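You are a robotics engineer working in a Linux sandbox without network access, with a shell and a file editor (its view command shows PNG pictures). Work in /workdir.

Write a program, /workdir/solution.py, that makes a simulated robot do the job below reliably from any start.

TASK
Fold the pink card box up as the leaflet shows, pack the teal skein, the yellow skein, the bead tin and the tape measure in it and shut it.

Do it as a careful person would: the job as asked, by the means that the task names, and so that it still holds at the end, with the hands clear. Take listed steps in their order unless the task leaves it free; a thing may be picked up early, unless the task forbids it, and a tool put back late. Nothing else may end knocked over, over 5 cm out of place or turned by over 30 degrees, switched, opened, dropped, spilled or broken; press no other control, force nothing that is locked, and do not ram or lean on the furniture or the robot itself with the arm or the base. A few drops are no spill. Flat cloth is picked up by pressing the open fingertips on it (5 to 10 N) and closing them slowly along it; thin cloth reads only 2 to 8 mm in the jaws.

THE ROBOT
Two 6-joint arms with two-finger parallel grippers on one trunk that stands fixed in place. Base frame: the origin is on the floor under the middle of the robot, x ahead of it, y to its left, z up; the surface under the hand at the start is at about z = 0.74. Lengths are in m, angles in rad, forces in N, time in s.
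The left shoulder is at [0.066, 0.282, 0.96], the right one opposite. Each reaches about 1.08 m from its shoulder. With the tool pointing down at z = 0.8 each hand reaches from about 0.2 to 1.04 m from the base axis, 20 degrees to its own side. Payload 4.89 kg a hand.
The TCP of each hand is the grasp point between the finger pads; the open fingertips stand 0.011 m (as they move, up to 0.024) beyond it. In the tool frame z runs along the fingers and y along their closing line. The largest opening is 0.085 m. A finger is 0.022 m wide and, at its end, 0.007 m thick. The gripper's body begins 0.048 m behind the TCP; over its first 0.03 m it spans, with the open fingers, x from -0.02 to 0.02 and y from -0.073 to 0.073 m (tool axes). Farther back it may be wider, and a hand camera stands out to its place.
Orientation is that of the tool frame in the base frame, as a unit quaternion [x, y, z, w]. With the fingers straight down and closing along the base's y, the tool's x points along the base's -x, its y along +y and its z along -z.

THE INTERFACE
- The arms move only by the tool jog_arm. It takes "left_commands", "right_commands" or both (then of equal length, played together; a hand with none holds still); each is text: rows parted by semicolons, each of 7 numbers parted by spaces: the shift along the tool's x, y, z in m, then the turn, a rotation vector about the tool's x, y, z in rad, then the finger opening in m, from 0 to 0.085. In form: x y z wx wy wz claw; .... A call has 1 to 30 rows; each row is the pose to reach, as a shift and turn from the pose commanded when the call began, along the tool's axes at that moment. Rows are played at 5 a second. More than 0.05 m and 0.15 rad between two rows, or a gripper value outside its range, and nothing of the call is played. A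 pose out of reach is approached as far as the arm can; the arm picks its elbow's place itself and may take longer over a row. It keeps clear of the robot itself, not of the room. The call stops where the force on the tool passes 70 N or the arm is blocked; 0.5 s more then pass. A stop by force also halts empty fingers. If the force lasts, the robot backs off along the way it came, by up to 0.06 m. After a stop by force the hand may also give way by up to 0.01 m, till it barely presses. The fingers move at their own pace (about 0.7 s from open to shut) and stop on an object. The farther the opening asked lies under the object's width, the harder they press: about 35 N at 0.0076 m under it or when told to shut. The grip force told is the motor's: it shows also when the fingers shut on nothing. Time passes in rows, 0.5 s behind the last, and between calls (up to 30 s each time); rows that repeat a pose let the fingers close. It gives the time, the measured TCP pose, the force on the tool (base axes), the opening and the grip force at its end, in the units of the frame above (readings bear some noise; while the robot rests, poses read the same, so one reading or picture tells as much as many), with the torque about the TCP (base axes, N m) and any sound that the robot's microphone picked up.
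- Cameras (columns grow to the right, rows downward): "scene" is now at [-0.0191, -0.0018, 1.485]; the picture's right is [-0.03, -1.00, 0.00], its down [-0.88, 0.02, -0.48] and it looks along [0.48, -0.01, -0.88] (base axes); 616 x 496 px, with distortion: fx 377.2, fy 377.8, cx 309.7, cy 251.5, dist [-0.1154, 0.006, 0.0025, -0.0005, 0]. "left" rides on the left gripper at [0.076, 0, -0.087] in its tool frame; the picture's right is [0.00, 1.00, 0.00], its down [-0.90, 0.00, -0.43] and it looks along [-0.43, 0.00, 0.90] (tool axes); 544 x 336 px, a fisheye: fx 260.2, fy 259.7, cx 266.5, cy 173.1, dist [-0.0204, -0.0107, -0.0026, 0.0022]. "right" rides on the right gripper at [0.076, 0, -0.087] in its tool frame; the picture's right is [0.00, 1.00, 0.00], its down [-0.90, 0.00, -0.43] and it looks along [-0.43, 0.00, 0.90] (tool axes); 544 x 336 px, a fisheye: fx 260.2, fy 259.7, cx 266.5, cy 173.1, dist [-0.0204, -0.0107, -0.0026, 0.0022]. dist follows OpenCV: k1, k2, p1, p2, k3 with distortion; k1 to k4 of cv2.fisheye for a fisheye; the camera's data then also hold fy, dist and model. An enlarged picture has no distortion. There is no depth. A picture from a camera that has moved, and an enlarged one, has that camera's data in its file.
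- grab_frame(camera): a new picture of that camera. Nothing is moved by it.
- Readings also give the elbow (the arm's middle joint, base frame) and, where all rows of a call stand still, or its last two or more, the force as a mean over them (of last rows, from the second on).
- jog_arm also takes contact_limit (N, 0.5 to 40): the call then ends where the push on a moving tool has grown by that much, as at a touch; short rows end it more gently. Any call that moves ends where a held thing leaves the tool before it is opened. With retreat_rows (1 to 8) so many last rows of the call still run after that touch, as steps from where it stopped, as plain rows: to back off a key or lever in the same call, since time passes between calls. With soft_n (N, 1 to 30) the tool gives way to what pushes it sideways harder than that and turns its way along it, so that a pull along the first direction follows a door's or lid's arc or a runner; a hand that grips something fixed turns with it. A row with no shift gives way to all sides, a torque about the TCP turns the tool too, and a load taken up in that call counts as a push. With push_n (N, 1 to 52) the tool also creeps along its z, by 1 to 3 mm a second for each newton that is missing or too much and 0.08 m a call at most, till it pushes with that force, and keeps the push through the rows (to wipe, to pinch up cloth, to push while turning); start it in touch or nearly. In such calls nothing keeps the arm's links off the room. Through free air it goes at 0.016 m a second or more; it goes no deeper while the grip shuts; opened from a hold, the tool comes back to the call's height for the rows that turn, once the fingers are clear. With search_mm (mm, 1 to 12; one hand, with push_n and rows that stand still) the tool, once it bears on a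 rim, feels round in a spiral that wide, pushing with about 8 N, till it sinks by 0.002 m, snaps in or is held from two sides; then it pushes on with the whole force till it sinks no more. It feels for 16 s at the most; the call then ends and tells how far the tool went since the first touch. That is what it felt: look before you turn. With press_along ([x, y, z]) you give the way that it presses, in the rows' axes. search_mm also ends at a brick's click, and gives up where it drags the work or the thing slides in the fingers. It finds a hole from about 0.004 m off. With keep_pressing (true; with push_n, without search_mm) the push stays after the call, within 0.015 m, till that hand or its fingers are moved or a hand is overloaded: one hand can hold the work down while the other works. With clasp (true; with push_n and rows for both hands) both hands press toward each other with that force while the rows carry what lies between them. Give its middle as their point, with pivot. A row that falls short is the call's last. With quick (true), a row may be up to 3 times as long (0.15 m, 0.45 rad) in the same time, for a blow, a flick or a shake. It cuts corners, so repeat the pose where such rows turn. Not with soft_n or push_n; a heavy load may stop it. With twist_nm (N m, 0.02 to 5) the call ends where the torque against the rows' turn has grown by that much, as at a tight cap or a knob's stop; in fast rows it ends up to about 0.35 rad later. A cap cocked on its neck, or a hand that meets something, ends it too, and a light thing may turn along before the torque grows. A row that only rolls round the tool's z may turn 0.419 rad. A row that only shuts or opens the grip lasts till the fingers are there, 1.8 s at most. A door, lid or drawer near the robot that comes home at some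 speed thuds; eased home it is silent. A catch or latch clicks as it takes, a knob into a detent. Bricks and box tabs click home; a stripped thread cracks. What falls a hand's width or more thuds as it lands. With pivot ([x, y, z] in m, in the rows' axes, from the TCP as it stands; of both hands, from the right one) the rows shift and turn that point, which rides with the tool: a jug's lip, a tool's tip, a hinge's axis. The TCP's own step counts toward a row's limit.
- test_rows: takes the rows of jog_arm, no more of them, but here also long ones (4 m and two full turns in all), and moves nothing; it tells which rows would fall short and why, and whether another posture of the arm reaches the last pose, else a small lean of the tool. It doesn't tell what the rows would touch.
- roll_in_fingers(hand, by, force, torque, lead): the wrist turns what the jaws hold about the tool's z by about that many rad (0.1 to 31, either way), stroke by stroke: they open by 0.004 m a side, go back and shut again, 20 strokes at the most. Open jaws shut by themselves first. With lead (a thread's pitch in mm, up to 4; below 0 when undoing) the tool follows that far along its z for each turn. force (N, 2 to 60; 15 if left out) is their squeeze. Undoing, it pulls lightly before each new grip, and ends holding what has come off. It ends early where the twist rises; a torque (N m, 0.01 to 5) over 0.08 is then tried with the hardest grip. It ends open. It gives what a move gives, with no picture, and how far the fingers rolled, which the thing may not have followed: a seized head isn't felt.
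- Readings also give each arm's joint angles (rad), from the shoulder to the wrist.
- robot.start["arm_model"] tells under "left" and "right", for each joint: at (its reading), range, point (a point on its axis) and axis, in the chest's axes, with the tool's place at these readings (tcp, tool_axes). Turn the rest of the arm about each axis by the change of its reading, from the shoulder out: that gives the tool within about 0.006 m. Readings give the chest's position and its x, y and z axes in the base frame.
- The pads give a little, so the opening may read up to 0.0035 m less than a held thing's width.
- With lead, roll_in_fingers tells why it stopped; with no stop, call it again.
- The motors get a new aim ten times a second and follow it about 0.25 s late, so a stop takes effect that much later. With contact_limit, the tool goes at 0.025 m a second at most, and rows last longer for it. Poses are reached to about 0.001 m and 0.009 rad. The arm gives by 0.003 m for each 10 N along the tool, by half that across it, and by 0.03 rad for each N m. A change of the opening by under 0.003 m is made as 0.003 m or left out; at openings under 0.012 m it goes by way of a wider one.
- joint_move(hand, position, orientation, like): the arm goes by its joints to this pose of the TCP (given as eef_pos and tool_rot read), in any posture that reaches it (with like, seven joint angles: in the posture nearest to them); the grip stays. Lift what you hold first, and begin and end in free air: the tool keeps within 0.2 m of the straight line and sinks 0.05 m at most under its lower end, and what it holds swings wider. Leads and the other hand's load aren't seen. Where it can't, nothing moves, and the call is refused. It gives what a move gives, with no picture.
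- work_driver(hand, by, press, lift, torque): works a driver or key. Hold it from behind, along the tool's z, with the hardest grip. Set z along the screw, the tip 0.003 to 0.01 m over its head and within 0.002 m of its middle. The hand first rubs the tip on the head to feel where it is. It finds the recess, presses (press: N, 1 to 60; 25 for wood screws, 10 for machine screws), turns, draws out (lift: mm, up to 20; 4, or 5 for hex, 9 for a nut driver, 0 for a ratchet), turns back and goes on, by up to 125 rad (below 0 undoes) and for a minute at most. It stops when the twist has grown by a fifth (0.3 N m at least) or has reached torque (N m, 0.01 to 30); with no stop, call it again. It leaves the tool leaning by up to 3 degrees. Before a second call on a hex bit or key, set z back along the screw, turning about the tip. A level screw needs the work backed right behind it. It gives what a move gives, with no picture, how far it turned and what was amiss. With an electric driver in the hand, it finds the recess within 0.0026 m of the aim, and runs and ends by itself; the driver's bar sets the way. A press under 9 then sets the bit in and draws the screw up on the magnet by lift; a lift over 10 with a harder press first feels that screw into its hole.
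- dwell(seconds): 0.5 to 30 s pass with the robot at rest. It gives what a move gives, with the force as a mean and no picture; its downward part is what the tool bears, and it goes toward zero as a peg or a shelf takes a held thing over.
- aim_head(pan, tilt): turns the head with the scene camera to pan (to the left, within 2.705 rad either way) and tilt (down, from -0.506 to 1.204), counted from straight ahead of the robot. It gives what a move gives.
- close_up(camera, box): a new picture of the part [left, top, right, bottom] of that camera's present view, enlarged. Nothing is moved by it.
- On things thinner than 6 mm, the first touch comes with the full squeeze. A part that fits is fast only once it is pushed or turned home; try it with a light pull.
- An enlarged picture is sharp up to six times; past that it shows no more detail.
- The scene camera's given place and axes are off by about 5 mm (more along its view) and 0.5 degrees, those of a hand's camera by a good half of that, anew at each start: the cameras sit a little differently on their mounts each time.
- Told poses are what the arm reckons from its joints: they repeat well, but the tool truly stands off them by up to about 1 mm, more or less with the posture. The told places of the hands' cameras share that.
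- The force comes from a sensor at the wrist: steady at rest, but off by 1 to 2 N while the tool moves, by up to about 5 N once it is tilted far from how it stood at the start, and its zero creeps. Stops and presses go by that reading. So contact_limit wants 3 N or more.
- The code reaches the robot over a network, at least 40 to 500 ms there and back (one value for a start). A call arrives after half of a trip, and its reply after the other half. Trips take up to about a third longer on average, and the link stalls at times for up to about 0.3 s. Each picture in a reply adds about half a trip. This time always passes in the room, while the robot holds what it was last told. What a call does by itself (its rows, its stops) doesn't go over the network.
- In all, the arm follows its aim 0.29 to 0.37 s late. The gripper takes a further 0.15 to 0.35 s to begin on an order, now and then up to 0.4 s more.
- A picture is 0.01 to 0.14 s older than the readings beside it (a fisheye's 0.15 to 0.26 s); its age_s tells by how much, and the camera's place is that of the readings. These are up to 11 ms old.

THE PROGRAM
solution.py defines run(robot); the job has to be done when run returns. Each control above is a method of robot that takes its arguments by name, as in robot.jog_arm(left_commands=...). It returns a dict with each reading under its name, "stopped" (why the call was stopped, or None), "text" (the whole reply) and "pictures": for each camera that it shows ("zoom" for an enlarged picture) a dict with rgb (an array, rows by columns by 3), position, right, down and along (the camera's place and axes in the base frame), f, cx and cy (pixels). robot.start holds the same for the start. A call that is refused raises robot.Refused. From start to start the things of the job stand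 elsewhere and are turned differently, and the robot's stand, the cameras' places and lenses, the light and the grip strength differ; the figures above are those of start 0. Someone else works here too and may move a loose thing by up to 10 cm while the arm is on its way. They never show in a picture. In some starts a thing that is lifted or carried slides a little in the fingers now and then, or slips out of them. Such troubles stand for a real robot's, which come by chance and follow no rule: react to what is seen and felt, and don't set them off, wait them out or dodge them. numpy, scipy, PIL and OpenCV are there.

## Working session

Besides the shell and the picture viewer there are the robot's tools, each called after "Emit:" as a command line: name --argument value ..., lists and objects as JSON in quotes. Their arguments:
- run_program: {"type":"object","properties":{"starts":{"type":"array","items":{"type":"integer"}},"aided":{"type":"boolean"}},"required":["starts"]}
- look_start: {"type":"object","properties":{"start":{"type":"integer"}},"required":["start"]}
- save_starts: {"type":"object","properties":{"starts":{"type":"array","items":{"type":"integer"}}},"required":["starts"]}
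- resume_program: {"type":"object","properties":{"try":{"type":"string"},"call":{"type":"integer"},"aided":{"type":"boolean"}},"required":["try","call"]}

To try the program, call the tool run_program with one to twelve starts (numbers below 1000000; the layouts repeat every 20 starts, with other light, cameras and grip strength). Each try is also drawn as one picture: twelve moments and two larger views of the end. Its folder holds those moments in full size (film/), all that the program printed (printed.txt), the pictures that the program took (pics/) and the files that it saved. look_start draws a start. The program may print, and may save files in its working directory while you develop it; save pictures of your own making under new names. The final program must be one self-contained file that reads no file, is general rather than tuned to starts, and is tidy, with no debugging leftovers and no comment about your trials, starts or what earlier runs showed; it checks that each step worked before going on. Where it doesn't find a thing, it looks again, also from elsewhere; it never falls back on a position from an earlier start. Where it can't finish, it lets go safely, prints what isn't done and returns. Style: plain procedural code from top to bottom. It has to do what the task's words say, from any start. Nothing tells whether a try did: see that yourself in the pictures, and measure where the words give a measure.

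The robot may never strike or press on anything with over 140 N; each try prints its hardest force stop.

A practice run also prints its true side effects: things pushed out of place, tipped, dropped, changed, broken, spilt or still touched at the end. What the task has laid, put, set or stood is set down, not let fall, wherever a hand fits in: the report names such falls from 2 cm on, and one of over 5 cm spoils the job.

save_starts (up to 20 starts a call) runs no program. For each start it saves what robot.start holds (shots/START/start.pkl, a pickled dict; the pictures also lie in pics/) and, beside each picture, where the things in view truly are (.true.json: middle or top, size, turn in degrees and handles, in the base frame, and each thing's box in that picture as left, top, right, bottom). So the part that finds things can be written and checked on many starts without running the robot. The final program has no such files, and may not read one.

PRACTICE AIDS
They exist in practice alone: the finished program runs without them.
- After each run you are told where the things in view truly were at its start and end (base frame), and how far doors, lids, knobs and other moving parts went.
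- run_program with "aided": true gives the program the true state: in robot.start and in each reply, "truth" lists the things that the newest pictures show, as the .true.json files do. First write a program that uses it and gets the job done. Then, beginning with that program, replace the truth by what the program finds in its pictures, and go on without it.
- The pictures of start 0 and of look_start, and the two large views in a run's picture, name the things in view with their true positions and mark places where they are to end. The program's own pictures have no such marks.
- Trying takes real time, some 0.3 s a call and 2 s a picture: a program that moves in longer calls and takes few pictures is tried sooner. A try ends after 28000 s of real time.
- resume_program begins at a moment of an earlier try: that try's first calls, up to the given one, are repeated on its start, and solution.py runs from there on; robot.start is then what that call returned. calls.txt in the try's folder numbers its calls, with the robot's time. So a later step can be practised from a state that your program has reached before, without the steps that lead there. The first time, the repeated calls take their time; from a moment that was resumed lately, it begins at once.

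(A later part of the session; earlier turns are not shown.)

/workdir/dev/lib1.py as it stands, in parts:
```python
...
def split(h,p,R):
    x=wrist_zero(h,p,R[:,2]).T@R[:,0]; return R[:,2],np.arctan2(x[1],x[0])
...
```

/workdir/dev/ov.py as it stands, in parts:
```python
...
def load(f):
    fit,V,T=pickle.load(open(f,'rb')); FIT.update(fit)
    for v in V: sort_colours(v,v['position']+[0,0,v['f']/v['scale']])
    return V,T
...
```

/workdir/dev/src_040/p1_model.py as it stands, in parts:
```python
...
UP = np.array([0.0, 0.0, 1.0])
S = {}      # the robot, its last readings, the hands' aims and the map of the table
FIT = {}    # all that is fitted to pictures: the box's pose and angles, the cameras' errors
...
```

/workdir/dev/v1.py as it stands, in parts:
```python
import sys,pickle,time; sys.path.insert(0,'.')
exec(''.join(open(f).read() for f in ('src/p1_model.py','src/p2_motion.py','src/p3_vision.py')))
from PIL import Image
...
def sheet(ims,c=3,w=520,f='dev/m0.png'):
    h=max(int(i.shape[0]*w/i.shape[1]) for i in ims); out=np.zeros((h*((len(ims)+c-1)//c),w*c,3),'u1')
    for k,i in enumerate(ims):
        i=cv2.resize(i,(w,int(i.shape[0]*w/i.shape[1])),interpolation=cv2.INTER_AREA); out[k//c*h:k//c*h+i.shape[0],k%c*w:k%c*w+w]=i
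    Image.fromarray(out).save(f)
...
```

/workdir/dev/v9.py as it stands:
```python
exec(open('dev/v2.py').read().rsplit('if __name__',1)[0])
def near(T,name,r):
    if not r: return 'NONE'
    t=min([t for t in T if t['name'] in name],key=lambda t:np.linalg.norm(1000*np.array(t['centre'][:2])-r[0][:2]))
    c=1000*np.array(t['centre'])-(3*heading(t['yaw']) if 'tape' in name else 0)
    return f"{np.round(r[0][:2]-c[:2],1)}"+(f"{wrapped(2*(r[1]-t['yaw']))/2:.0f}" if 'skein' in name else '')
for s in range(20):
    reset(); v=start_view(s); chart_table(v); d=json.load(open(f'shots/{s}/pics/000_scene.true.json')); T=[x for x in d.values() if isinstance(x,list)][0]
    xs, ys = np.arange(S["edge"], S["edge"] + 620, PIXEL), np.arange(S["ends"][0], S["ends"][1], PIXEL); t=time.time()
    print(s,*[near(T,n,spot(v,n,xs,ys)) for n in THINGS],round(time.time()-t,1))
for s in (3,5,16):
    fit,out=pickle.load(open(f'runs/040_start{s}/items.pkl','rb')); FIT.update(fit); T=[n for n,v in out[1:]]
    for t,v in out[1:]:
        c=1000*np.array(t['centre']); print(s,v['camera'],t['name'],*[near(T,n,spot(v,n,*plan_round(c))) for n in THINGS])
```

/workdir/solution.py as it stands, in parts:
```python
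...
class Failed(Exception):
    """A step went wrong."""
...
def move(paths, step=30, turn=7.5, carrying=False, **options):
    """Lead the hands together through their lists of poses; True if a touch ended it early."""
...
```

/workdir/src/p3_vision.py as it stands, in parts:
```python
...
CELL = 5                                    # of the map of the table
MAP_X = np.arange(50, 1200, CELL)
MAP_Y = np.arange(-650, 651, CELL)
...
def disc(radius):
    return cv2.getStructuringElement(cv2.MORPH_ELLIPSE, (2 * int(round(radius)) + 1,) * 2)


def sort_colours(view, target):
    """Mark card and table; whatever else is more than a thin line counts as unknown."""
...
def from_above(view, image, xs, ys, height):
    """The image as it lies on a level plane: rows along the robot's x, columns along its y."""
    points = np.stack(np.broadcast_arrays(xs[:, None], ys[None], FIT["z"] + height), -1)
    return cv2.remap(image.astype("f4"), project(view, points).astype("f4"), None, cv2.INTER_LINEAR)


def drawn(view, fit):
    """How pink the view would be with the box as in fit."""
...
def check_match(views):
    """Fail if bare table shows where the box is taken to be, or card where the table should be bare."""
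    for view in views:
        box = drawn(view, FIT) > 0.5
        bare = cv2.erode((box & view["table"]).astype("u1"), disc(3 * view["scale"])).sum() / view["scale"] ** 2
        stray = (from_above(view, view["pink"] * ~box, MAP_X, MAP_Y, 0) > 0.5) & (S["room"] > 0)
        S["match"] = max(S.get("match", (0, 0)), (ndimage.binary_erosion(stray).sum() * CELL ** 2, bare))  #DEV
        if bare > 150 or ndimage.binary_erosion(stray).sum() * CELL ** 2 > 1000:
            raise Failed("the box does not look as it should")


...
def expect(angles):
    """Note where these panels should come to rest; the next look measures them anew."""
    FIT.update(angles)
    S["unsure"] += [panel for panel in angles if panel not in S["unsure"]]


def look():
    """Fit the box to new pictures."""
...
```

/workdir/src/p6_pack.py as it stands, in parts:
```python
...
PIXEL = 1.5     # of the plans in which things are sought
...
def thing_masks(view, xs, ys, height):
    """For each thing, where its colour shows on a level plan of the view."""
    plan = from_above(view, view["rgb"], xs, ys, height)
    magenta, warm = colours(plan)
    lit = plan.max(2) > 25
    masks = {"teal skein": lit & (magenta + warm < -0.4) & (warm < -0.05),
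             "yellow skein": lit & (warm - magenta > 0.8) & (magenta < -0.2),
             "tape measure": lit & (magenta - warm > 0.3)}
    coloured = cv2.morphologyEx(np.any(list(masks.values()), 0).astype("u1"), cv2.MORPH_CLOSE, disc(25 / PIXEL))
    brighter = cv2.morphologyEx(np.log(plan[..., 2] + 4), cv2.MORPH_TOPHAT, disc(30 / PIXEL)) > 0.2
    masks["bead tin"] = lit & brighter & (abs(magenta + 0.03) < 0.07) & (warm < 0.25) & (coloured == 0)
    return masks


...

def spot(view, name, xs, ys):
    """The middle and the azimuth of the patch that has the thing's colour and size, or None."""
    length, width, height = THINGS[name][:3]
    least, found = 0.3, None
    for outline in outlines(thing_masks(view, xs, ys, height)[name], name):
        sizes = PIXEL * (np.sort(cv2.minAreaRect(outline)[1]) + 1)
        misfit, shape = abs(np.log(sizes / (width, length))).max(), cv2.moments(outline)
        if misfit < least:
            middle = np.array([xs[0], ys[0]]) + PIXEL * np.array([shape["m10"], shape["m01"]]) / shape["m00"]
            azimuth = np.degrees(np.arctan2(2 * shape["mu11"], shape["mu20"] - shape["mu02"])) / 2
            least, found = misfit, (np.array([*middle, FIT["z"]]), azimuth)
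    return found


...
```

View /workdir/dev/m0.png

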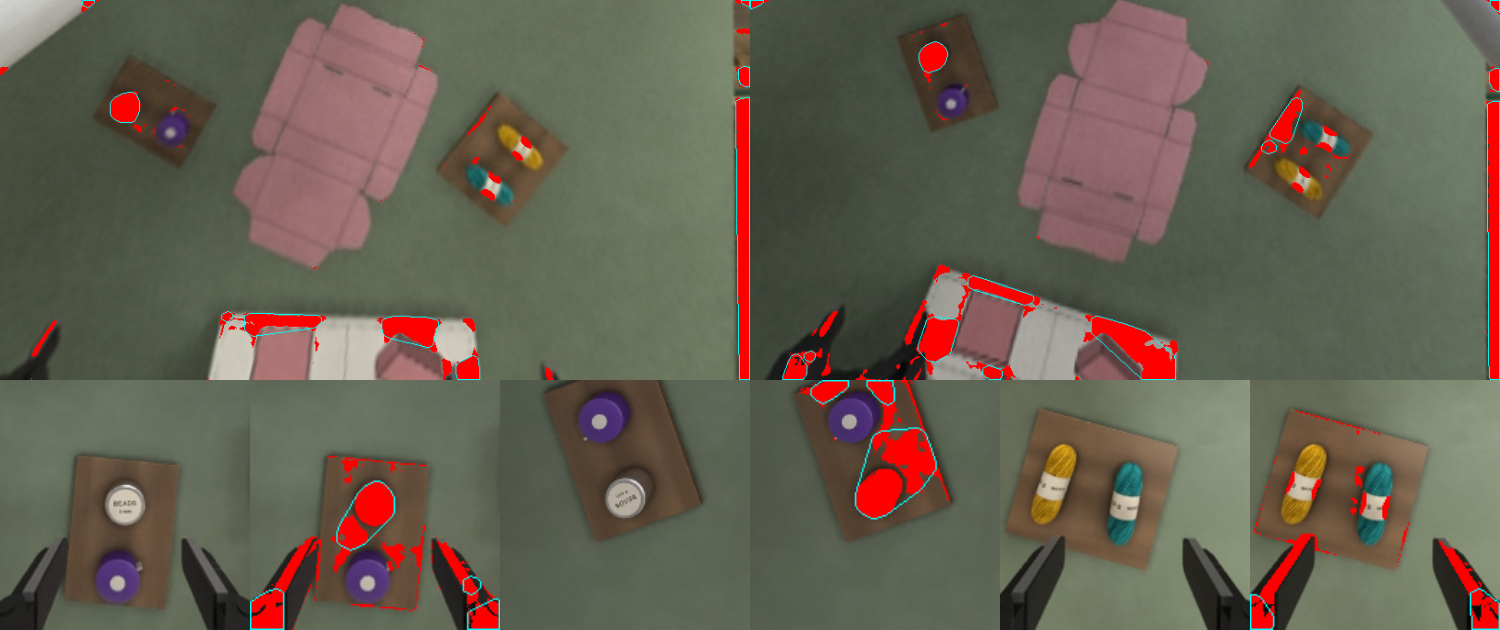

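```bash
cd /workdir; python3 - <<'E'
f='src/p6_pack.py'; s=open(f).read()
a=s.index('    masks = {"teal skein"'); b=s.index('def spot')
s=s[:a]+'''    # The tin's lid is a disc that is whiter than all round it.
    tint = 4 * np.maximum(abs(magenta + 0.03) - 0.04, 0) + 2 * np.maximum(abs(warm - 0.08) - 0.08, 0)
    white = cv2.morphologyEx(np.log(cv2.GaussianBlur(plan[..., 2], (0, 0), 0.8) + 4) - tint, cv2.MORPH_CLOSE, disc(2))
    ring = disc(27 / PIXEL) - np.pad(disc(27 / PIXEL - 1), 1)
    lids = cv2.erode(white, disc(15 / PIXEL)) - cv2.dilate(white, ring) > 0.25
    return {"teal skein": lit & (magenta + warm < -0.4) & (warm < -0.05),
            "yellow skein": lit & (warm - magenta > 0.8) & (magenta < -0.2),
            "bead tin": cv2.dilate(lids.astype("u1"), disc(17 / PIXEL)) > 0,
            "tape measure": lit & (magenta - warm > 0.3)}


def outlines(mask, name):
    """The convex outlines of the mask's patches; a skein's two ends count as one patch."""
    mask = cv2.morphologyEx(mask.astype("u1"), cv2.MORPH_OPEN, disc(2))
    labels, count = ndimage.label(cv2.dilate(mask, disc(19 / PIXEL)) if "skein" in name else mask)
    return [cv2.convexHull(np.argwhere(labels * mask == label).astype("f4")) for label in range(1, count + 1)]


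'''+s[b:]
open(f,'w').write(s)
E
python3 dev/v9.py | awk '{$1=$1};1' | cut -c1-110
```

```text
0 [-5.6 6.3]-0 [-5.1 6. ]-0 [-7.8 17.5] [-6.3 13.7] 0.4
1 [-2. -4.2]1 [-2.1 -5.2]1 [-4.3 -5.4] [-3.2 -6.2] 0.3
2 [23.6 5.5]-2 [20.2 5.9]-2 [17.2 -3.6] [16.9 -4.4] 0.3
3 [8. 7.4]-0 [7. 6.9]1 [7.5 4.7] [10.6 3.2] 0.3
4 [1.2 9.1]-1 [0.2 7.9]-1 [5.4 3.8] [5.3 4.9] 0.2
5 [ 5.3 -5.6]1 [ 3.7 -4.7]1 [1.5 5.7] [4.1 3.4] 0.3
6 [4. 4.]2 [4.2 3.2]3 [ 9.5 -1.5] [11.4 -3. ] 0.3
7 [-4. 2.3]0 [-4.4 3.1]-1 [-4.4 0.6] [-3.2 1.4] 0.3
8 [ 2.7 -1. ]-2 [ 2. -1.1]-2 [1.7 3.5] [2.2 3.7] 0.3
9 [3.5 1.1]0 [4.8 1.4]0 [-1.8 -1.2] [-0.8 -1.1] 0.3
10 [-2.1 -8.3]4 NONE [-3.7 -3.3] [-2.2 -4.5] 0.3
11 [ 9.1 11.4]-2 [ 8.5 11.1]-2 [ 0.5 16.1] [ 1.7 16.3] 0.3
12 [-1.1 9.1]-1 [-1.8 8.7]-2 [-1.3 4.1] [-0.6 3.4] 0.3
13 [-0.4 -1.9]1 [-2. -1.8]2 [-0.7 5.3] [-0.4 5.5] 0.3
14 [0.6 2.6]-1 [1.4 2.3]-1 [ 0. -0.8] [ 1.8 -1.5] 0.3
15 [-5.3 10.6]-1 [-4.5 5.4]-10 [-5.7 13.1] [-4.9 11.7] 0.3
16 [-2.2 13.2]2 [-3. 12.6]2 [ 0.5 11.8] [1.5 9.9] 0.3
17 [0.4 0.2]-1 [-0.7 0.2]-0 [-2.6 -1.2] [-0.5 -2. ] 0.3
18 [11.2 10.1]-1 [12.8 8.4]-1 [10. 2.8] [10.9 0.7] 0.3
19 [ 3.4 -9.2]-1 [ 3.6 -10.5]-1 [ 0.7 -7.8] [ 2. -7.4] 0.3
3 scene skein [-0.6 1.2]-0 [-1.1 0.2]0 NONE NONE
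3 left skein [0.6 0.3]0 [ 0.1 -0.1]1 NONE NONE
3 scene skein [-0.8 0.9]-0 [-1. 0.5]1 NONE NONE
3 left skein [1.2 1.6]-3 [ 0.5 -0.3]0 NONE NONE
3 scene bead tin NONE NONE [-1. 0.3] [ 0.5 -1. ]
3 right bead tin NONE NONE [-0.7 0.3] [ 1.7 -0.3]
3 scene tape measure NONE NONE [-1. 0.] [ 0.6 -1. ]
3 right tape measure NONE NONE [-0.6 0.1] [ 1.8 -0.7]
5 scene skein [ 6.2 -2.1]0 [ 4.4 -2.3]0 NONE NONE
5 left skein [ 0.9 -0.1]-1 [-7.5 -2. ]-3 NONE NONE
5 scene skein [ 6.1 -2. ]1 [ 4.5 -2.1]0 NONE NONE
5 left skein [1.8 0.8]0 [ 0.3 -0.3]-0 NONE NONE
5 scene bead tin NONE NONE [-7. -0.] [-4.3 -1.3]
5 right bead tin NONE NONE [-1.8 -0.2] [-1.4 0.1]
5 scene tape measure NONE NONE [-7.3 -0.1] [-4.2 -1.4]
5 right tape measure NONE NONE [-3.1 0.8] [ 0.8 -0.5]
16 scene skein [ 7.4 -0. ]0 [4.9 0.7]-0 NONE NONE
16 left skein [ 2. -0.4]-1 [-0.3 -0.6]-2 NONE NONE
16 scene skein [ 7.6 -0. ]0 [5. 0.8]-0 NONE NONE
16 left skein [-3.8 1.4]-1 [ 1.9 -0.3]-1 NONE NONE
16 scene bead tin NONE NONE [-7.8 0.5] [-7.4 0.6]
16 right bead tin NONE NONE [-1.4 0.4] [-1.1 -0.3]
16 scene tape measure NONE NONE [-7.6 0.6] [-7.4 0.7]
16 right tape measure NONE NONE [-0.3 -1.1] [ 1.1 -0.5]
```

```bash
cd /workdir; (python3 dev/v2.py | sed 's/ends.*| shut/shut/' | cut -c1-90 > /tmp/v2.txt &) ; cat > dev/v11.py <<'E'
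exec(open('dev/v2.py').read().rsplit('if __name__',1)[0])
for s in (3,5,15,16):
    d=f'runs/040_start{s}'; st=[pickle.load(open(f,'rb')) for f in sorted(glob.glob(d+'/state*.pkl'))][1:]; out=[]
    for f in sorted(glob.glob(d+'/look*.pkl')):
        n=int(f[-7:-4]); fit,V,T=pickle.load(open(f,'rb')); FIT.update(fit); S['room']=([x for x in st if x[2]<=n] or st)[-1][1]['room']; S['match']=(0,0)
        for v in V: sort_colours(v,v['position']+UP*v['f']/v['scale'])
        try: check_match(V); out.append(f"{S['match'][0]:.0f}")
        except Failed: out.append(f"!{n}:{S['match'][0]:.0f}/{S['match'][1]:.0f}")
    print(s,*out)
E
python3 dev/v11.py; sleep 45; cat /tmp/v2.txt; dev/mk
```

```text
3 !21:4975/0 600 625 0 0 !56:8725/0 !72:8475/0 !76:5125/0 !92:3375/0 !96:11800/0 !112:1075/0 800 125 75 200 !158:4700/0 !178:17875/0 0 0 !194:12925/0 !208:2475/0 !212:10950/0 !226:10825/0 !230:3525/0 !244:3325/0 0 !262:3325/0
5 500 !25:2750/0 !40:3225/0 0 375 !58:3750/0 !73:2200/0 !77:4950/0 !93:5325/0 !97:4825/0 325 0 0 400 !156:2175/0 !160:5975/0 !182:4075/0 !187:3300/0 450 !198:6150/0 !212:6075/0 225 !230:5100/0 !234:5425/0 !248:5475/0 75 !266:1550/0
15 0 125 75 0 0 !55:1425/0 0 0 0 150 !110:1575/0 !114:1525/0 0 0 0 0 0 50 !192:1300/3747 !202:3875/87 !212:2200/5 !221:0/30160
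16 !21:5175/0 150 !40:1100/0 !46:1100/0 0 !57:5700/0 !72:6150/0 !76:4150/0 25 !96:5975/0 !112:5825/0 !116:1425/0 !130:1975/0 !139:2175/0 !153:1400/0 !157:2725/0 275 275 !192:2375/0 !196:8550/0 600 !214:5850/0 !228:6775/0 !232:2825/0 !246:2650/0 !250:1600/0 !264:2100/0
```

```bash
cd /workdir; cat /tmp/v2.txt; sed -i "s/try: check_match(V)/try: check_match([v for v in V if v['camera']=='scene'])/" dev/v11.py; python3 dev/v11.py
```

```text
0 e195 shut n4 [400   0 -90] [ 25 100 100 -15] 4.4
1 e195 shut n0   2.9
2 e510 shut n6 [ 580 -110  -90] [ 10  55  86 -20] 3.9
3 e205 shut n0   3.8
4 e300 shut n0   3.5
5 e305 shut n0   4.8
6 e305 shut n0   4.2
7 e345 shut n0   4.8
8 e300 shut n0   4.0
9 e250 shut n0   2.9
10 e500 shut n4 [ 580 -110  -90] [ 12  40  40 -10] 2.8
11 e355 shut n0   2.5
12 e195 shut n0   2.6
13 e250 shut n0   3.0
14 e250 shut n0   3.3
15 e495 shut n3 [570  80 -90] [10 50 50 -5] 4.2
16 e195 shut n3 [400   0 -90] [25 90 91 -5] 4.4
17 e200 shut n4 [400   0 -90] [ 25  95  96 -15] 4.5
18 e260 shut n0   4.5
19 e205 shut n0   3.6
3 0 0 0 0 0 0 0 275 0 0 0 0 0 0 0 125 0 0 0 0 0 0 0 0 0 0 0
5 0 0 0 0 375 350 375 400 375 325 325 0 0 400 375 375 0 375 0 0 0 0 0 0 0 0 0
15 0 0 0 0 0 0 0 0 0 0 0 0 0 0 0 0 0 0 !192:1300/3747 !202:3875/87 !212:2200/5 !221:0/30160
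16 0 0 !40:1100/0 !46:1100/0 0 25 0 625 0 350 0 0 0 0 0 200 0 0 0 0 0 0 0 0 0 0 0
```

```bash
cd /workdir; python3 - <<'E'
f='src/p3_vision.py'; s=open(f).read()
a=s.index('        stray = (from_above'); b=s.index('            raise Failed("the box does not look')
s=s[:a]+'''        stray = ndimage.binary_erosion((from_above(view, view["pink"] * ~box, MAP_X, MAP_Y, 0) > 0.5) & (S["room"] > 0))
        S["match"] = np.maximum(S.get("match", (0, 0)), (stray.sum() * CELL ** 2 * (view["camera"] == "scene"), bare))  #DEV
        if bare > 150 or view["camera"] == "scene" and stray.sum() * CELL ** 2 > 1800:
'''+s[b:]
open(f,'w').write(s)
E
dev/mk; python3 -m pyflakes solution.py 2>/dev/null | head
```

```text
(no output)
```

Emit:
run_program --starts '[15,0,8,10]' --aided true

```text
start 15: the program ran to its end; ended at 340 s after 104 calls; force stops 0; side effects: none; picture: runs/041_start15/film.png
truly, at the start (base frame, m): pink card box middle [0.748, 0.062, 0.741], turned -59.0 degrees; skein middle [0.58, 0.311, 0.757], turned -102.0 degrees; pink card box inside top [0.749, 0.063, 0.743], turned -59.0 degrees; skein middle [0.656, 0.288, 0.757], turned -111.0 degrees; bead tin middle [0.738, -0.287, 0.756], turned -100.0 degrees; tape measure middle [0.659, -0.264, 0.754], turned -78.0 degrees; notions board middle [0.698, -0.274, 0.743], turned -108.0 degrees; skein board middle [0.618, 0.3, 0.743], turned -107.0 degrees; pink card box left front ear middle [0.618, 0.107, 0.741], turned to -0.0 degrees (shut 90.0, open 0.0); pink card box left side middle [0.693, 0.152, 0.741], turned to -0.0 degrees (shut 90.0, open 0.0); pink card box right front ear middle [0.728, -0.074, 0.741], turned to -0.0 degrees (shut 90.0, open 0.0); pink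 card box left back ear middle [0.766, 0.196, 0.741], turned to 0.0 degrees (shut 90.0, open 0.0); pink card box wall top middle [0.651, 0.003, 0.741], turned to -0.0 degrees (shut 90.0, open 0.0); pink card box inner wall middle [0.628, -0.011, 0.741], turned to 0.0 degrees (shut 90.0, open 0.0); pink card box front wall middle [0.674, 0.017, 0.741], turned to -0.0 degrees (shut 90.0, open 0.0); pink card box right side middle [0.802, -0.029, 0.741], turned to -0.0 degrees (shut 90.0, open 0.0)
truly, at the end (base frame, m): pink card box middle [0.748, 0.062, 0.742], turned -59.0 degrees; skein middle [0.58, 0.311, 0.757], turned -102.0 degrees; pink card box inside top [0.749, 0.063, 0.743], turned -59.0 degrees; skein middle [0.656, 0.288, 0.757], turned -111.0 degrees; bead tin middle [0.738, -0.287, 0.756], turned -100.0 degrees; tape measure middle [0.659, -0.264, 0.754], turned -78.0 degrees; skein board middle [0.618, 0.3, 0.743], turned -107.0 degrees; notions board middle [0.698, -0.274, 0.743], turned -108.0 degrees; pink card box left front ear middle [0.618, 0.107, 0.741], turned to 0.0 degrees (shut 90.0, open 0.0); pink card box left side middle [0.693, 0.152, 0.742], turned to -0.0 degrees (shut 90.0, open 0.0)
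truly, parts that move: pink card box left front ear turns from 90 (shut) to 0 (open) degrees: -0 at the start, -0 to -0 on the way, 0 at the end; pink card box left side turns from 90 (shut) to 0 (open) degrees: -0 at the start, -0 to -0 on the way, -0 at the end; pink card box right front ear turns from 90 (shut) to 0 (open) degrees: -0 at the start, -0 to -0 on the way, 0 at the end; pink card box left back ear turns from 90 (shut) to 0 (open) degrees: 0 at the start, 0 to 0 on the way, 0 at the end; pink card box wall top turns from 90 (shut) to 0 (open) degrees: -0 at the start, -0 to -0 on the way, -0 at the end; pink card box inner wall turns from 90 (shut) to 0 (open) degrees: 0 at the start, 0 to 0 on the way, -0 at the end; pink card box front wall turns from 90 (shut) to 0 (open) degrees: -0 at the start, -0 to -0 on the way, 0 at the end; pink card box right side turns from 90 (shut) to 0 (open) degrees: -0 at the start, -0 to -0 on the way, -0 at the end
[0] call 0 t=0 finding the box
While finding the box: the box does not look as it should
While finding the box: the box does not look as it should
While finding the box: the box does not look as it should
While finding the box: the box does not look as it should
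    102 survey (747.5 61.3 -58.8) err(-0.5 -0.7 0.2) z 739.8 edge 495
Not done: finding the box; folding up one side; folding up the other side; folding in the left ears; folding in the right ears; creasing the inner wall; folding up the front wall; locking the front wall; creasing the left wing; creasing the right wing; creasing the flap; folding up the back wall; packing the teal skein; packing the yellow skein; packing the bead tin; packing the tape measure; shutting the lid

start 0: the program ran to its end; ended at 639 s after 292 calls; force stops 0; side effects: none; picture: runs/041_start0/film.png
truly, at the start (base frame, m): pink card box middle [0.408, 0.028, 0.741], turned -86.0 degrees; skein middle [0.39, 0.311, 0.757], turned 140.0 degrees; pink card box inside top [0.41, 0.028, 0.743], turned -86.0 degrees; skein middle [0.334, 0.254, 0.757], turned 131.0 degrees; bead tin middle [0.411, -0.368, 0.756], turned -170.0 degrees; tape measure middle [0.405, -0.285, 0.754], turned -148.0 degrees; pink card box right lid wing middle [0.584, -0.054, 0.741], turned to 0.0 degrees (shut 90.0, open 0.0); pink card box right back ear middle [0.501, -0.071, 0.741], turned to 0.0 degrees (shut 90.0, open 0.0); pink card box right side middle [0.416, -0.078, 0.741], turned to -0.0 degrees (shut 90.0, open 0.0); notions board middle [0.409, -0.326, 0.743], turned -178.0 degrees; pink card box left lid wing middle [0.57, 0.135, 0.741], turned to 0.0 degrees (shut 90.0, open 0.0); pink card box left back ear middle [0.485, 0.139, 0.741], turned to 0.0 degrees (shut 90.0, open 0.0); box leaflet middle [0.786, 0.09, 0.873], turned -83.0 degrees; pink card box lid middle [0.574, 0.04, 0.741], turned to -0.0 degrees (shut 90.0, open 0.0); pink card box back wall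 middle [0.494, 0.034, 0.741], turned to -0.0 degrees (shut 90.0, open 0.0); pink card box lid flap middle [0.65, 0.046, 0.741], turned to 0.0 degrees (shut 90.0, open 0.0)
truly, at the end (base frame, m): pink card box middle [0.399, 0.001, 0.742], turned -90.0 degrees; skein middle [0.39, 0.311, 0.757], turned 140.0 degrees; pink card box inside top [0.401, 0.001, 0.743], turned -90.0 degrees; skein middle [0.334, 0.254, 0.757], turned 131.0 degrees; bead tin middle [0.411, -0.368, 0.756], turned -170.0 degrees; tape measure middle [0.405, -0.285, 0.754], turned -148.0 degrees; pink card box left lid wing middle [0.529, 0.078, 0.824], turned to 90.0 degrees (shut 90.0, open 0.0); pink card box right lid wing middle [0.53, -0.076, 0.824], turned to 90.5 degrees (shut 90.0, open 0.0); notions board middle [0.409, -0.326, 0.743], turned -178.0 degrees; skein board middle [0.362, 0.283, 0.743], turned 135.0 degrees; pink card box lid flap middle [0.575, 0.001, 0.869], turned to 57.5 degrees (shut 90.0, open 0.0); pink card box left side middle [0.399, 0.082, 0.766], turned to 89.4 degrees (shut 90.0, open 0.0); pink card box right side middle [0.4, -0.081, 0.766], turned to 89.4 degrees (shut 90.0, open 0.0); pink card box left back ear middle [0.46, 0.056, 0.766], turned to 84.8 degrees (shut 90.0, open 0.0); pink card box right back ear middle [0.46, -0.054, 0.766], turned to 84.8 degrees (shut 90.0, open 0.0); pink card box lid middle [0.54, 0.001, 0.81], turned to 9.0 degrees (shut 90.0, open 0.0)
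truly, parts that move: pink card box right lid wing turns from 90 (shut) to 0 (open) degrees: 0 at the start, 0 to 155.9 on the way, 90.5 at the end; pink card box right back ear turns from 90 (shut) to 0 (open) degrees: 0 at the start, -4.2 to 139.9 on the way, 84.8 at the end; pink card box right side turns from 90 (shut) to 0 (open) degrees: -0 at the start, -0 to 136.5 on the way, 89.4 at the end; pink card box left lid wing turns from 90 (shut) to 0 (open) degrees: 0 at the start, 0 to 157.6 on the way, 90 at the end; pink card box left back ear turns from 90 (shut) to 0 (open) degrees: 0 at the start, -2.6 to 139 on the way, 84.8 at the end; pink card box lid turns from 90 (shut) to 0 (open) degrees: -0 at the start, -0 to 12.4 on the way, 9 at the end; pink card box back wall turns from 90 (shut) to 0 (open) degrees: -0 at the start, -0.7 to 36.2 on the way, 36.1 at the end; pink card box lid flap turns from 90 (shut) to 0 (open) degrees: 0 at the start, 0 to 101.6 on the way, 57.5 at the end
[0] call 0 t=0 finding the box
    25 survey (407.7 27.8 -85.7) err(-0.3 -0.2 0.3) z 740.2 edge 200
[1] call 25 t=64 folding up one side
    44     (407.2 28.5 -85.7) err(-0.8 -0.5 0.3) rs 78/79
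[2] call 44 t=110 folding up the other side
    plan tray 9 (420.0 -40.0 -90.0) (25.0 20.6 20.6 -18.0)
    plan tray 9 (420.0 -40.0 -90.0) (25.0 20.6 20.6 -18.0)
    75     (420.5 -41.3 -90.2) err(-0.5 -0.3 -0.2) ls 77/78
[3] call 75 t=175 folding in the left ears
    95     (420.8 -41.2 -90.1) err(-0.2 -0.2 -0.1) lfe 79/78 lbe 79/81
[4] call 95 t=217 folding in the right ears
    115     (420.3 -40.7 -90.2) err(-0.7 -0.7 -0.2) rfe 80/79 rbe 80/80
[5] call 115 t=259 creasing the inner wall
    134     (421.5 -41.0 -90.7) err(-0.5 -0.0 -0.7) inner 82/81
[6] call 134 t=300 folding up the front wall
    152     (421.4 -41.4 -90.4) err(-0.6 -0.4 -0.4) front 50/50
[7] call 152 t=337 locking the front wall
    170 ['heard: click, click']
[8] call 178 t=396 creasing the left wing
    plan lid 9 (370.0 0.0 -90.0) (25.5 26.9 26.9 -14.1)
    plan lid 9 (370.0 0.0 -90.0) (25.0 20.0 20.0 -14.1)
    208     (368.2 -0.4 -90.2) err(0.2 -0.4 -0.2) lw 91/92
[9] call 208 t=460 creasing the right wing
    226     (367.4 1.0 -90.0) err(0.4 -0.0 -0.0) rw 91/90
[10] call 226 t=497 creasing the flap
    244     (365.7 -0.0 -89.6) err(-0.3 -0.0 0.4) flap 58/58
[11] call 244 t=534 folding up the back wall
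    262     (366.2 -1.7 -89.8) err(0.2 -0.7 0.2) back 37/-0 lid 8/9
[12] call 262 t=568 packing the teal skein
    plan shut 3 (400.0 0.0 -90.0) (25.0 95.0 95.0 -5.0)
    plan shut 3 (400.0 0.0 -90.0) (25.0 95.0 95.0 -5.0)
While packing the teal skein: the box does not look as it should
While packing the teal skein: the box does not look as it should
While packing the teal skein: the box does not look as it should
While packing the teal skein: the box does not look as it should
Not done: packing the teal skein; packing the yellow skein; packing the bead tin; packing the tape measure; shutting the lid

start 8: the program ran to its end; ended at 309 s after 119 calls; force stops 0; side effects: none; picture: runs/041_start8/film.png
truly, at the start (base frame, m): pink card box middle [0.573, -0.075, 0.741], turned 73.0 degrees; skein middle [0.529, 0.285, 0.757], turned -118.0 degrees; pink card box inside top [0.571, -0.074, 0.743], turned 73.0 degrees; skein middle [0.596, 0.241, 0.757], turned -127.0 degrees; bead tin middle [0.39, -0.357, 0.756], turned 118.0 degrees; tape measure middle [0.467, -0.328, 0.754], turned 140.0 degrees; notions board middle [0.429, -0.343, 0.743], turned 110.0 degrees; pink card box left side middle [0.543, -0.176, 0.741], turned to -0.0 degrees (shut 90.0, open 0.0); pink card box left front ear middle [0.627, -0.201, 0.741], turned to -0.0 degrees (shut 90.0, open 0.0); skein board middle [0.563, 0.263, 0.743], turned -123.0 degrees; pink card box left back ear middle [0.461, -0.152, 0.741], turned to 0.0 degrees (shut 90.0, open 0.0); pink card box front wall middle [0.655, -0.099, 0.741], turned to -0.0 degrees (shut 90.0, open 0.0); pink card box wall top middle [0.681, -0.107, 0.741], turned to -0.0 degrees (shut 90.0, open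 0.0); pink card box inner wall middle [0.707, -0.115, 0.741], turned to 0.0 degrees (shut 90.0, open 0.0); pink card box left lid wing middle [0.384, -0.117, 0.741], turned to 0.0 degrees (shut 90.0, open 0.0); pink card box back wall middle [0.491, -0.05, 0.741], turned to -0.0 degrees (shut 90.0, open 0.0)
truly, at the end (base frame, m): pink card box middle [0.53, -0.022, 0.742], turned -90.0 degrees; skein middle [0.529, 0.285, 0.757], turned -118.0 degrees; pink card box inside top [0.532, -0.022, 0.743], turned -90.0 degrees; skein middle [0.596, 0.241, 0.757], turned -127.0 degrees; bead tin middle [0.39, -0.357, 0.756], turned 118.0 degrees; tape measure middle [0.467, -0.328, 0.754], turned 140.0 degrees; notions board middle [0.429, -0.343, 0.743], turned 110.0 degrees; skein board middle [0.563, 0.263, 0.743], turned -123.0 degrees; pink card box right front ear middle [0.443, -0.109, 0.765], turned to -1.2 degrees (shut 90.0, open 0.0); pink card box right side middle [0.53, -0.108, 0.765], turned to 77.3 degrees (shut 90.0, open 0.0); pink card box right back ear middle [0.615, -0.109, 0.765], turned to -1.2 degrees (shut 90.0, open 0.0); pink card box left side middle [0.53, 0.066, 0.765], turned to 75.5 degrees (shut 90.0, open 0.0); pink card box left front ear middle [0.467, 0.038, 0.772], turned to 80.0 degrees (shut 90.0, open 0.0); pink card box left back ear middle [0.593, 0.04, 0.771], turned to 80.7 degrees (shut 90.0, open 0.0); pink card box front wall middle [0.444, -0.021, 0.742], turned to 0.0 degrees (shut 90.0, open 0.0); pink card box wall top middle [0.417, -0.021, 0.742], turned to -0.0 degrees (shut 90.0, open 0.0)
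truly, parts that move: pink card box left side turns from 90 (shut) to 0 (open) degrees: -0 at the start, -0 to 136.2 on the way, 75.5 at the end; pink card box left front ear turns from 90 (shut) to 0 (open) degrees: -0 at the start, -3.4 to 138.5 on the way, 80 at the end; pink card box left back ear turns from 90 (shut) to 0 (open) degrees: 0 at the start, -3.4 to 139.8 on the way, 80.7 at the end; pink card box front wall turns from 90 (shut) to 0 (open) degrees: -0 at the start, -0 to 0.1 on the way, 0 at the end; pink card box wall top turns from 90 (shut) to 0 (open) degrees: -0 at the start, -0 to -0 on the way, -0 at the end; pink card box inner wall turns from 90 (shut) to 0 (open) degrees: 0 at the start, 0 to 0 on the way, -0 at the end; pink card box left lid wing turns from 90 (shut) to 0 (open) degrees: 0 at the start, 0 to 0.1 on the way, 0.1 at the end; pink card box back wall turns from 90 (shut) to 0 (open) degrees: -0 at the start, -0.2 to -0 on the way, -0 at the end
[0] call 0 t=0 finding the box
    25 survey (573.2 -74.8 73.5) err(0.2 0.2 0.5) z 739.3 edge 300
[1] call 25 t=70 folding up one side
    44     (572.5 -75.9 73.6) err(0.5 0.1 0.6) rs 77/78
[2] call 44 t=121 folding up the other side
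    plan tray 65 (530.0 -20.0 -90.0) (26.9 21.2 68.0 -610.0)
    plan tray 65 (530.0 -20.0 -90.0) (25.0 22.4 68.0 -610.0)
    78     (530.5 -21.1 -90.0) err(-0.5 -0.1 0.0) ls 78/79
[3] call 78 t=211 folding in the left ears
    98     (530.1 -21.8 -90.0) err(0.1 0.2 0.0) lfe 80/80 lbe 80/81
[4] call 98 t=257 folding in the right ears
While folding in the right ears: the box does not look as it should
While folding in the right ears: the box does not look as it should
While folding in the right ears: the box does not look as it should
While folding in the right ears: the box does not look as it should
Not done: folding in the right ears; creasing the inner wall; folding up the front wall; locking the front wall; creasing the left wing; creasing the right wing; creasing the flap; folding up the back wall; packing the teal skein; packing the yellow skein; packing the bead tin; packing the tape measure; shutting the lid

start 10: the program ran to its end; ended at 197 s after 72 calls; force stops 0; side effects: none; picture: runs/041_start10/film.png
truly, at the start (base frame, m): pink card box middle [0.696, 0.009, 0.741], turned -83.0 degrees; skein middle [0.803, 0.32, 0.757], turned 126.0 degrees; pink card box inside top [0.698, 0.01, 0.743], turned -83.0 degrees; skein middle [0.734, 0.278, 0.757], turned 117.0 degrees; bead tin middle [0.621, -0.368, 0.756], turned 146.0 degrees; tape measure middle [0.675, -0.305, 0.754], turned 168.0 degrees; notions board middle [0.65, -0.337, 0.743], turned 138.0 degrees; pink card box left front ear middle [0.596, 0.103, 0.741], turned to -0.0 degrees (shut 90.0, open 0.0); skein board middle [0.769, 0.299, 0.743], turned 121.0 degrees; pink card box left side middle [0.683, 0.114, 0.741], turned to -0.0 degrees (shut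 90.0, open 0.0); pink card box left back ear middle [0.767, 0.125, 0.741], turned to 0.0 degrees (shut 90.0, open 0.0); pink card box front wall middle [0.611, -0.001, 0.741], turned to -0.0 degrees (shut 90.0, open 0.0); pink card box wall top middle [0.584, -0.005, 0.741], turned to -0.0 degrees (shut 90.0, open 0.0); pink card box inner wall middle [0.557, -0.008, 0.741], turned to 0.0 degrees (shut 90.0, open 0.0); pink card box right front ear middle [0.622, -0.106, 0.741], turned to -0.0 degrees (shut 90.0, open 0.0); pink card box right side middle [0.709, -0.096, 0.741], turned to -0.0 degrees (shut 90.0, open 0.0)
truly, at the end (base frame, m): pink card box middle [0.702, -0.06, 0.742], turned -95.0 degrees; skein middle [0.803, 0.32, 0.757], turned 126.0 degrees; pink card box inside top [0.704, -0.06, 0.743], turned -95.0 degrees; skein middle [0.734, 0.278, 0.757], turned 117.0 degrees; bead tin middle [0.621, -0.368, 0.756], turned 146.0 degrees; tape measure middle [0.675, -0.305, 0.754], turned 168.0 degrees; pink card box right front ear middle [0.607, -0.139, 0.765], turned to -1.2 degrees (shut 90.0, open 0.0); notions board middle [0.65, -0.337, 0.743], turned 138.0 degrees; pink card box right side middle [0.694, -0.146, 0.765], turned to 77.3 degrees (shut 90.0, open 0.0); pink card box inner wall middle [0.562, -0.048, 0.742], turned to -0.0 degrees (shut 90.0, open 0.0); pink card box wall top middle [0.589, -0.05, 0.742], turned to -0.0 degrees (shut 90.0, open 0.0); pink card box front wall middle [0.616, -0.052, 0.742], turned to 0.0 degrees (shut 90.0, open 0.0); pink card box left front ear middle [0.624, 0.053, 0.742], turned to 0.0 degrees (shut 90.0, open 0.0)
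truly, parts that move: pink card box left front ear turns from 90 (shut) to 0 (open) degrees: -0 at the start, -0 to -0 on the way, 0 at the end; pink card box left side turns from 90 (shut) to 0 (open) degrees: -0 at the start, -0 to -0 on the way, 0 at the end; pink card box left back ear turns from 90 (shut) to 0 (open) degrees: 0 at the start, 0 to 0 on the way, 0 at the end; pink card box front wall turns from 90 (shut) to 0 (open) degrees: -0 at the start, -0 to -0 on the way, 0 at the end; pink card box wall top turns from 90 (shut) to 0 (open) degrees: -0 at the start, -0 to -0 on the way, -0 at the end; pink card box inner wall turns from 90 (shut) to 0 (open) degrees: 0 at the start, 0 to 0 on the way, -0 at the end; pink card box right front ear turns from 90 (shut) to 0 (open) degrees: -0 at the start, -2.8 to -0 on the way, -1.2 at the end; pink card box right side turns from 90 (shut) to 0 (open) degrees: -0 at the start, -0 to 135.8 on the way, 77.3 at the end
[0] call 0 t=0 finding the box
    25 survey (695.1 10.3 -82.8) err(-0.9 1.3 0.2) z 739.4 edge 500
[1] call 25 t=71 folding up one side
    43     (694.6 10.6 -82.7) err(-0.4 0.6 0.3) rs 78/78
[2] call 43 t=121 folding up the other side
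    plan tray 11 (710.0 -60.0 -95.0) (15.0 20.0 45.0 -5.0)
    plan tray 11 (710.0 -60.0 -95.0) (15.0 20.0 45.0 -5.0)
While folding up the other side: the box does not look as it should
While folding up the other side: the box does not look as it should
While folding up the other side: the box does not look as it should
While folding up the other side: the box does not look as it should
Not done: folding up the other side; folding in the left ears; folding in the right ears; creasing the inner wall; folding up the front wall; locking the front wall; creasing the left wing; creasing the right wing; creasing the flap; folding up the back wall; packing the teal skein; packing the yellow skein; packing the bead tin; packing the tape measure; shutting the lid
```

```bash
cd /workdir; for s in 15 0 8 10; do echo == $s; grep -o "^[0-9]* look([^)]*)" runs/041_start$s/trace.txt | tr '\n' ' '; echo; done
cat > dev/v12.py <<'E'
exec(open('dev/v2.py').read().rsplit('if __name__',1)[0])
ims=[]
for a in sys.argv[1:]:
    r,n=a.split(':'); d=glob.glob(f'runs/{r}*')[0]; fs=sorted(glob.glob(d+'/look*.pkl')); f=fs[-1] if n=='' else f'{d}/look{int(n):03d}.pkl'
    fit,V,T=pickle.load(open(f,'rb')); FIT.update(fit)
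    for v in V:
        sort_colours(v,v['position']+UP*v['f']/v['scale']); box=drawn(v,FIT)>0.5
        bare=cv2.erode((box&v['table']).astype('u1'),disc(3*v['scale']))
        if v['camera']!='scene' and bare.sum()/v['scale']**2<60: continue
        im=v['rgb'].copy(); im[(v['pink']>0.5)&~box]=(255,0,0); im[bare>0]=(0,0,255); im[cv2.Canny(box.astype('u1')*255,50,100)>0]=(255,255,0)
        cv2.putText(im,f"{a} {bare.sum()/v['scale']**2:.0f}",(5,25),0,0.8,(255,255,255),2); ims.append(im)
sheet(ims,4,380)
E
python3 dev/v12.py 041_start15: 041_start0: 041_start8: 041_start10:; grep -n "def sheet" -A8 dev/v1.py
```

```text
== 15

== 0
29 look(425.0 0.0) 44 look(425.0 0.0) 49 look(450.0 0.0) 56 look(1225.0 0.0) 60 look(1250.0 0.0) 75 look(1225.0 0.0) 79 look(1375.0 0.0) 95 look(1250.0 0.0) 99 look(1325.0 0.0) 115 look(1225.0 0.0) 119 look(1250.0 0.0) 134 look(1225.0 19.1) 138 look(400.0 0.0) 152 look(550.0 32.1) 156 look(600.0 0.0) 178 look(350.0 0.0) 183 look(1175.0 0.0) 190 look(0.0 0.0) 194 look(0.0 0.0) 208 look(0.0 0.0) 212 look(0.0 0.0) 226 look(0.0 0.0) 230 look(0.0 0.0) 244 look(0.0 0.0) 248 look(0.0 0.0) 262 look(875.0 0.0) 268 look(825.0 0.0) 275 look(4100.0 0.0) 280 look(5450.0 0.0) 285 look(6650.0 0.0) 290 look(3825.0 0.0) 
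== 8
29 look(0.0 0.0) 44 look(0.0 0.0) 50 look(0.0 0.0) 59 look(0.0 0.0) 63 look(0.0 0.0) 78 look(0.0 0.0) 82 look(100.0 0.0) 98 look(0.0 0.0) 102 look(2375.0 0.0) 107 look(2800.0 0.0) 112 look(2800.0 0.0) 117 look(2800.0 0.0) 
== 10
29 look(1775.0 0.0) 43 look(1450.0 0.0) 48 look(525.0 0.0) 55 look(2675.0 0.0) 60 look(2275.0 0.0) 65 look(2300.0 0.0) 70 look(2300.0 0.0) 
11:def sheet(ims,c=3,w=520,f='dev/m0.png'):
12-    h=max(int(i.shape[0]*w/i.shape[1]) for i in ims); out=np.zeros((h*((len(ims)+c-1)//c),w*c,3),'u1')
13-    for k,i in enumerate(ims):
14-        i=cv2.resize(i,(w,int(i.shape[0]*w/i.shape[1])),interpolation=cv2.INTER_AREA); out[k//c*h:k//c*h+i.shape[0],k%c*w:k%c*w+w]=i
15-    Image.fromarray(out).save(f)
16-def reset():
17-    FIT.update(dict.fromkeys(PANELS,0.0),x=550.,y=0.,z=740.,yaw=0.); FIT.update(dict.fromkeys(CAMERA_ERRORS,0.0))
18-if __name__=='__main__':
19-    D=pickle.load(open(sys.argv[1]+'/data.pkl','rb')); reset()
```

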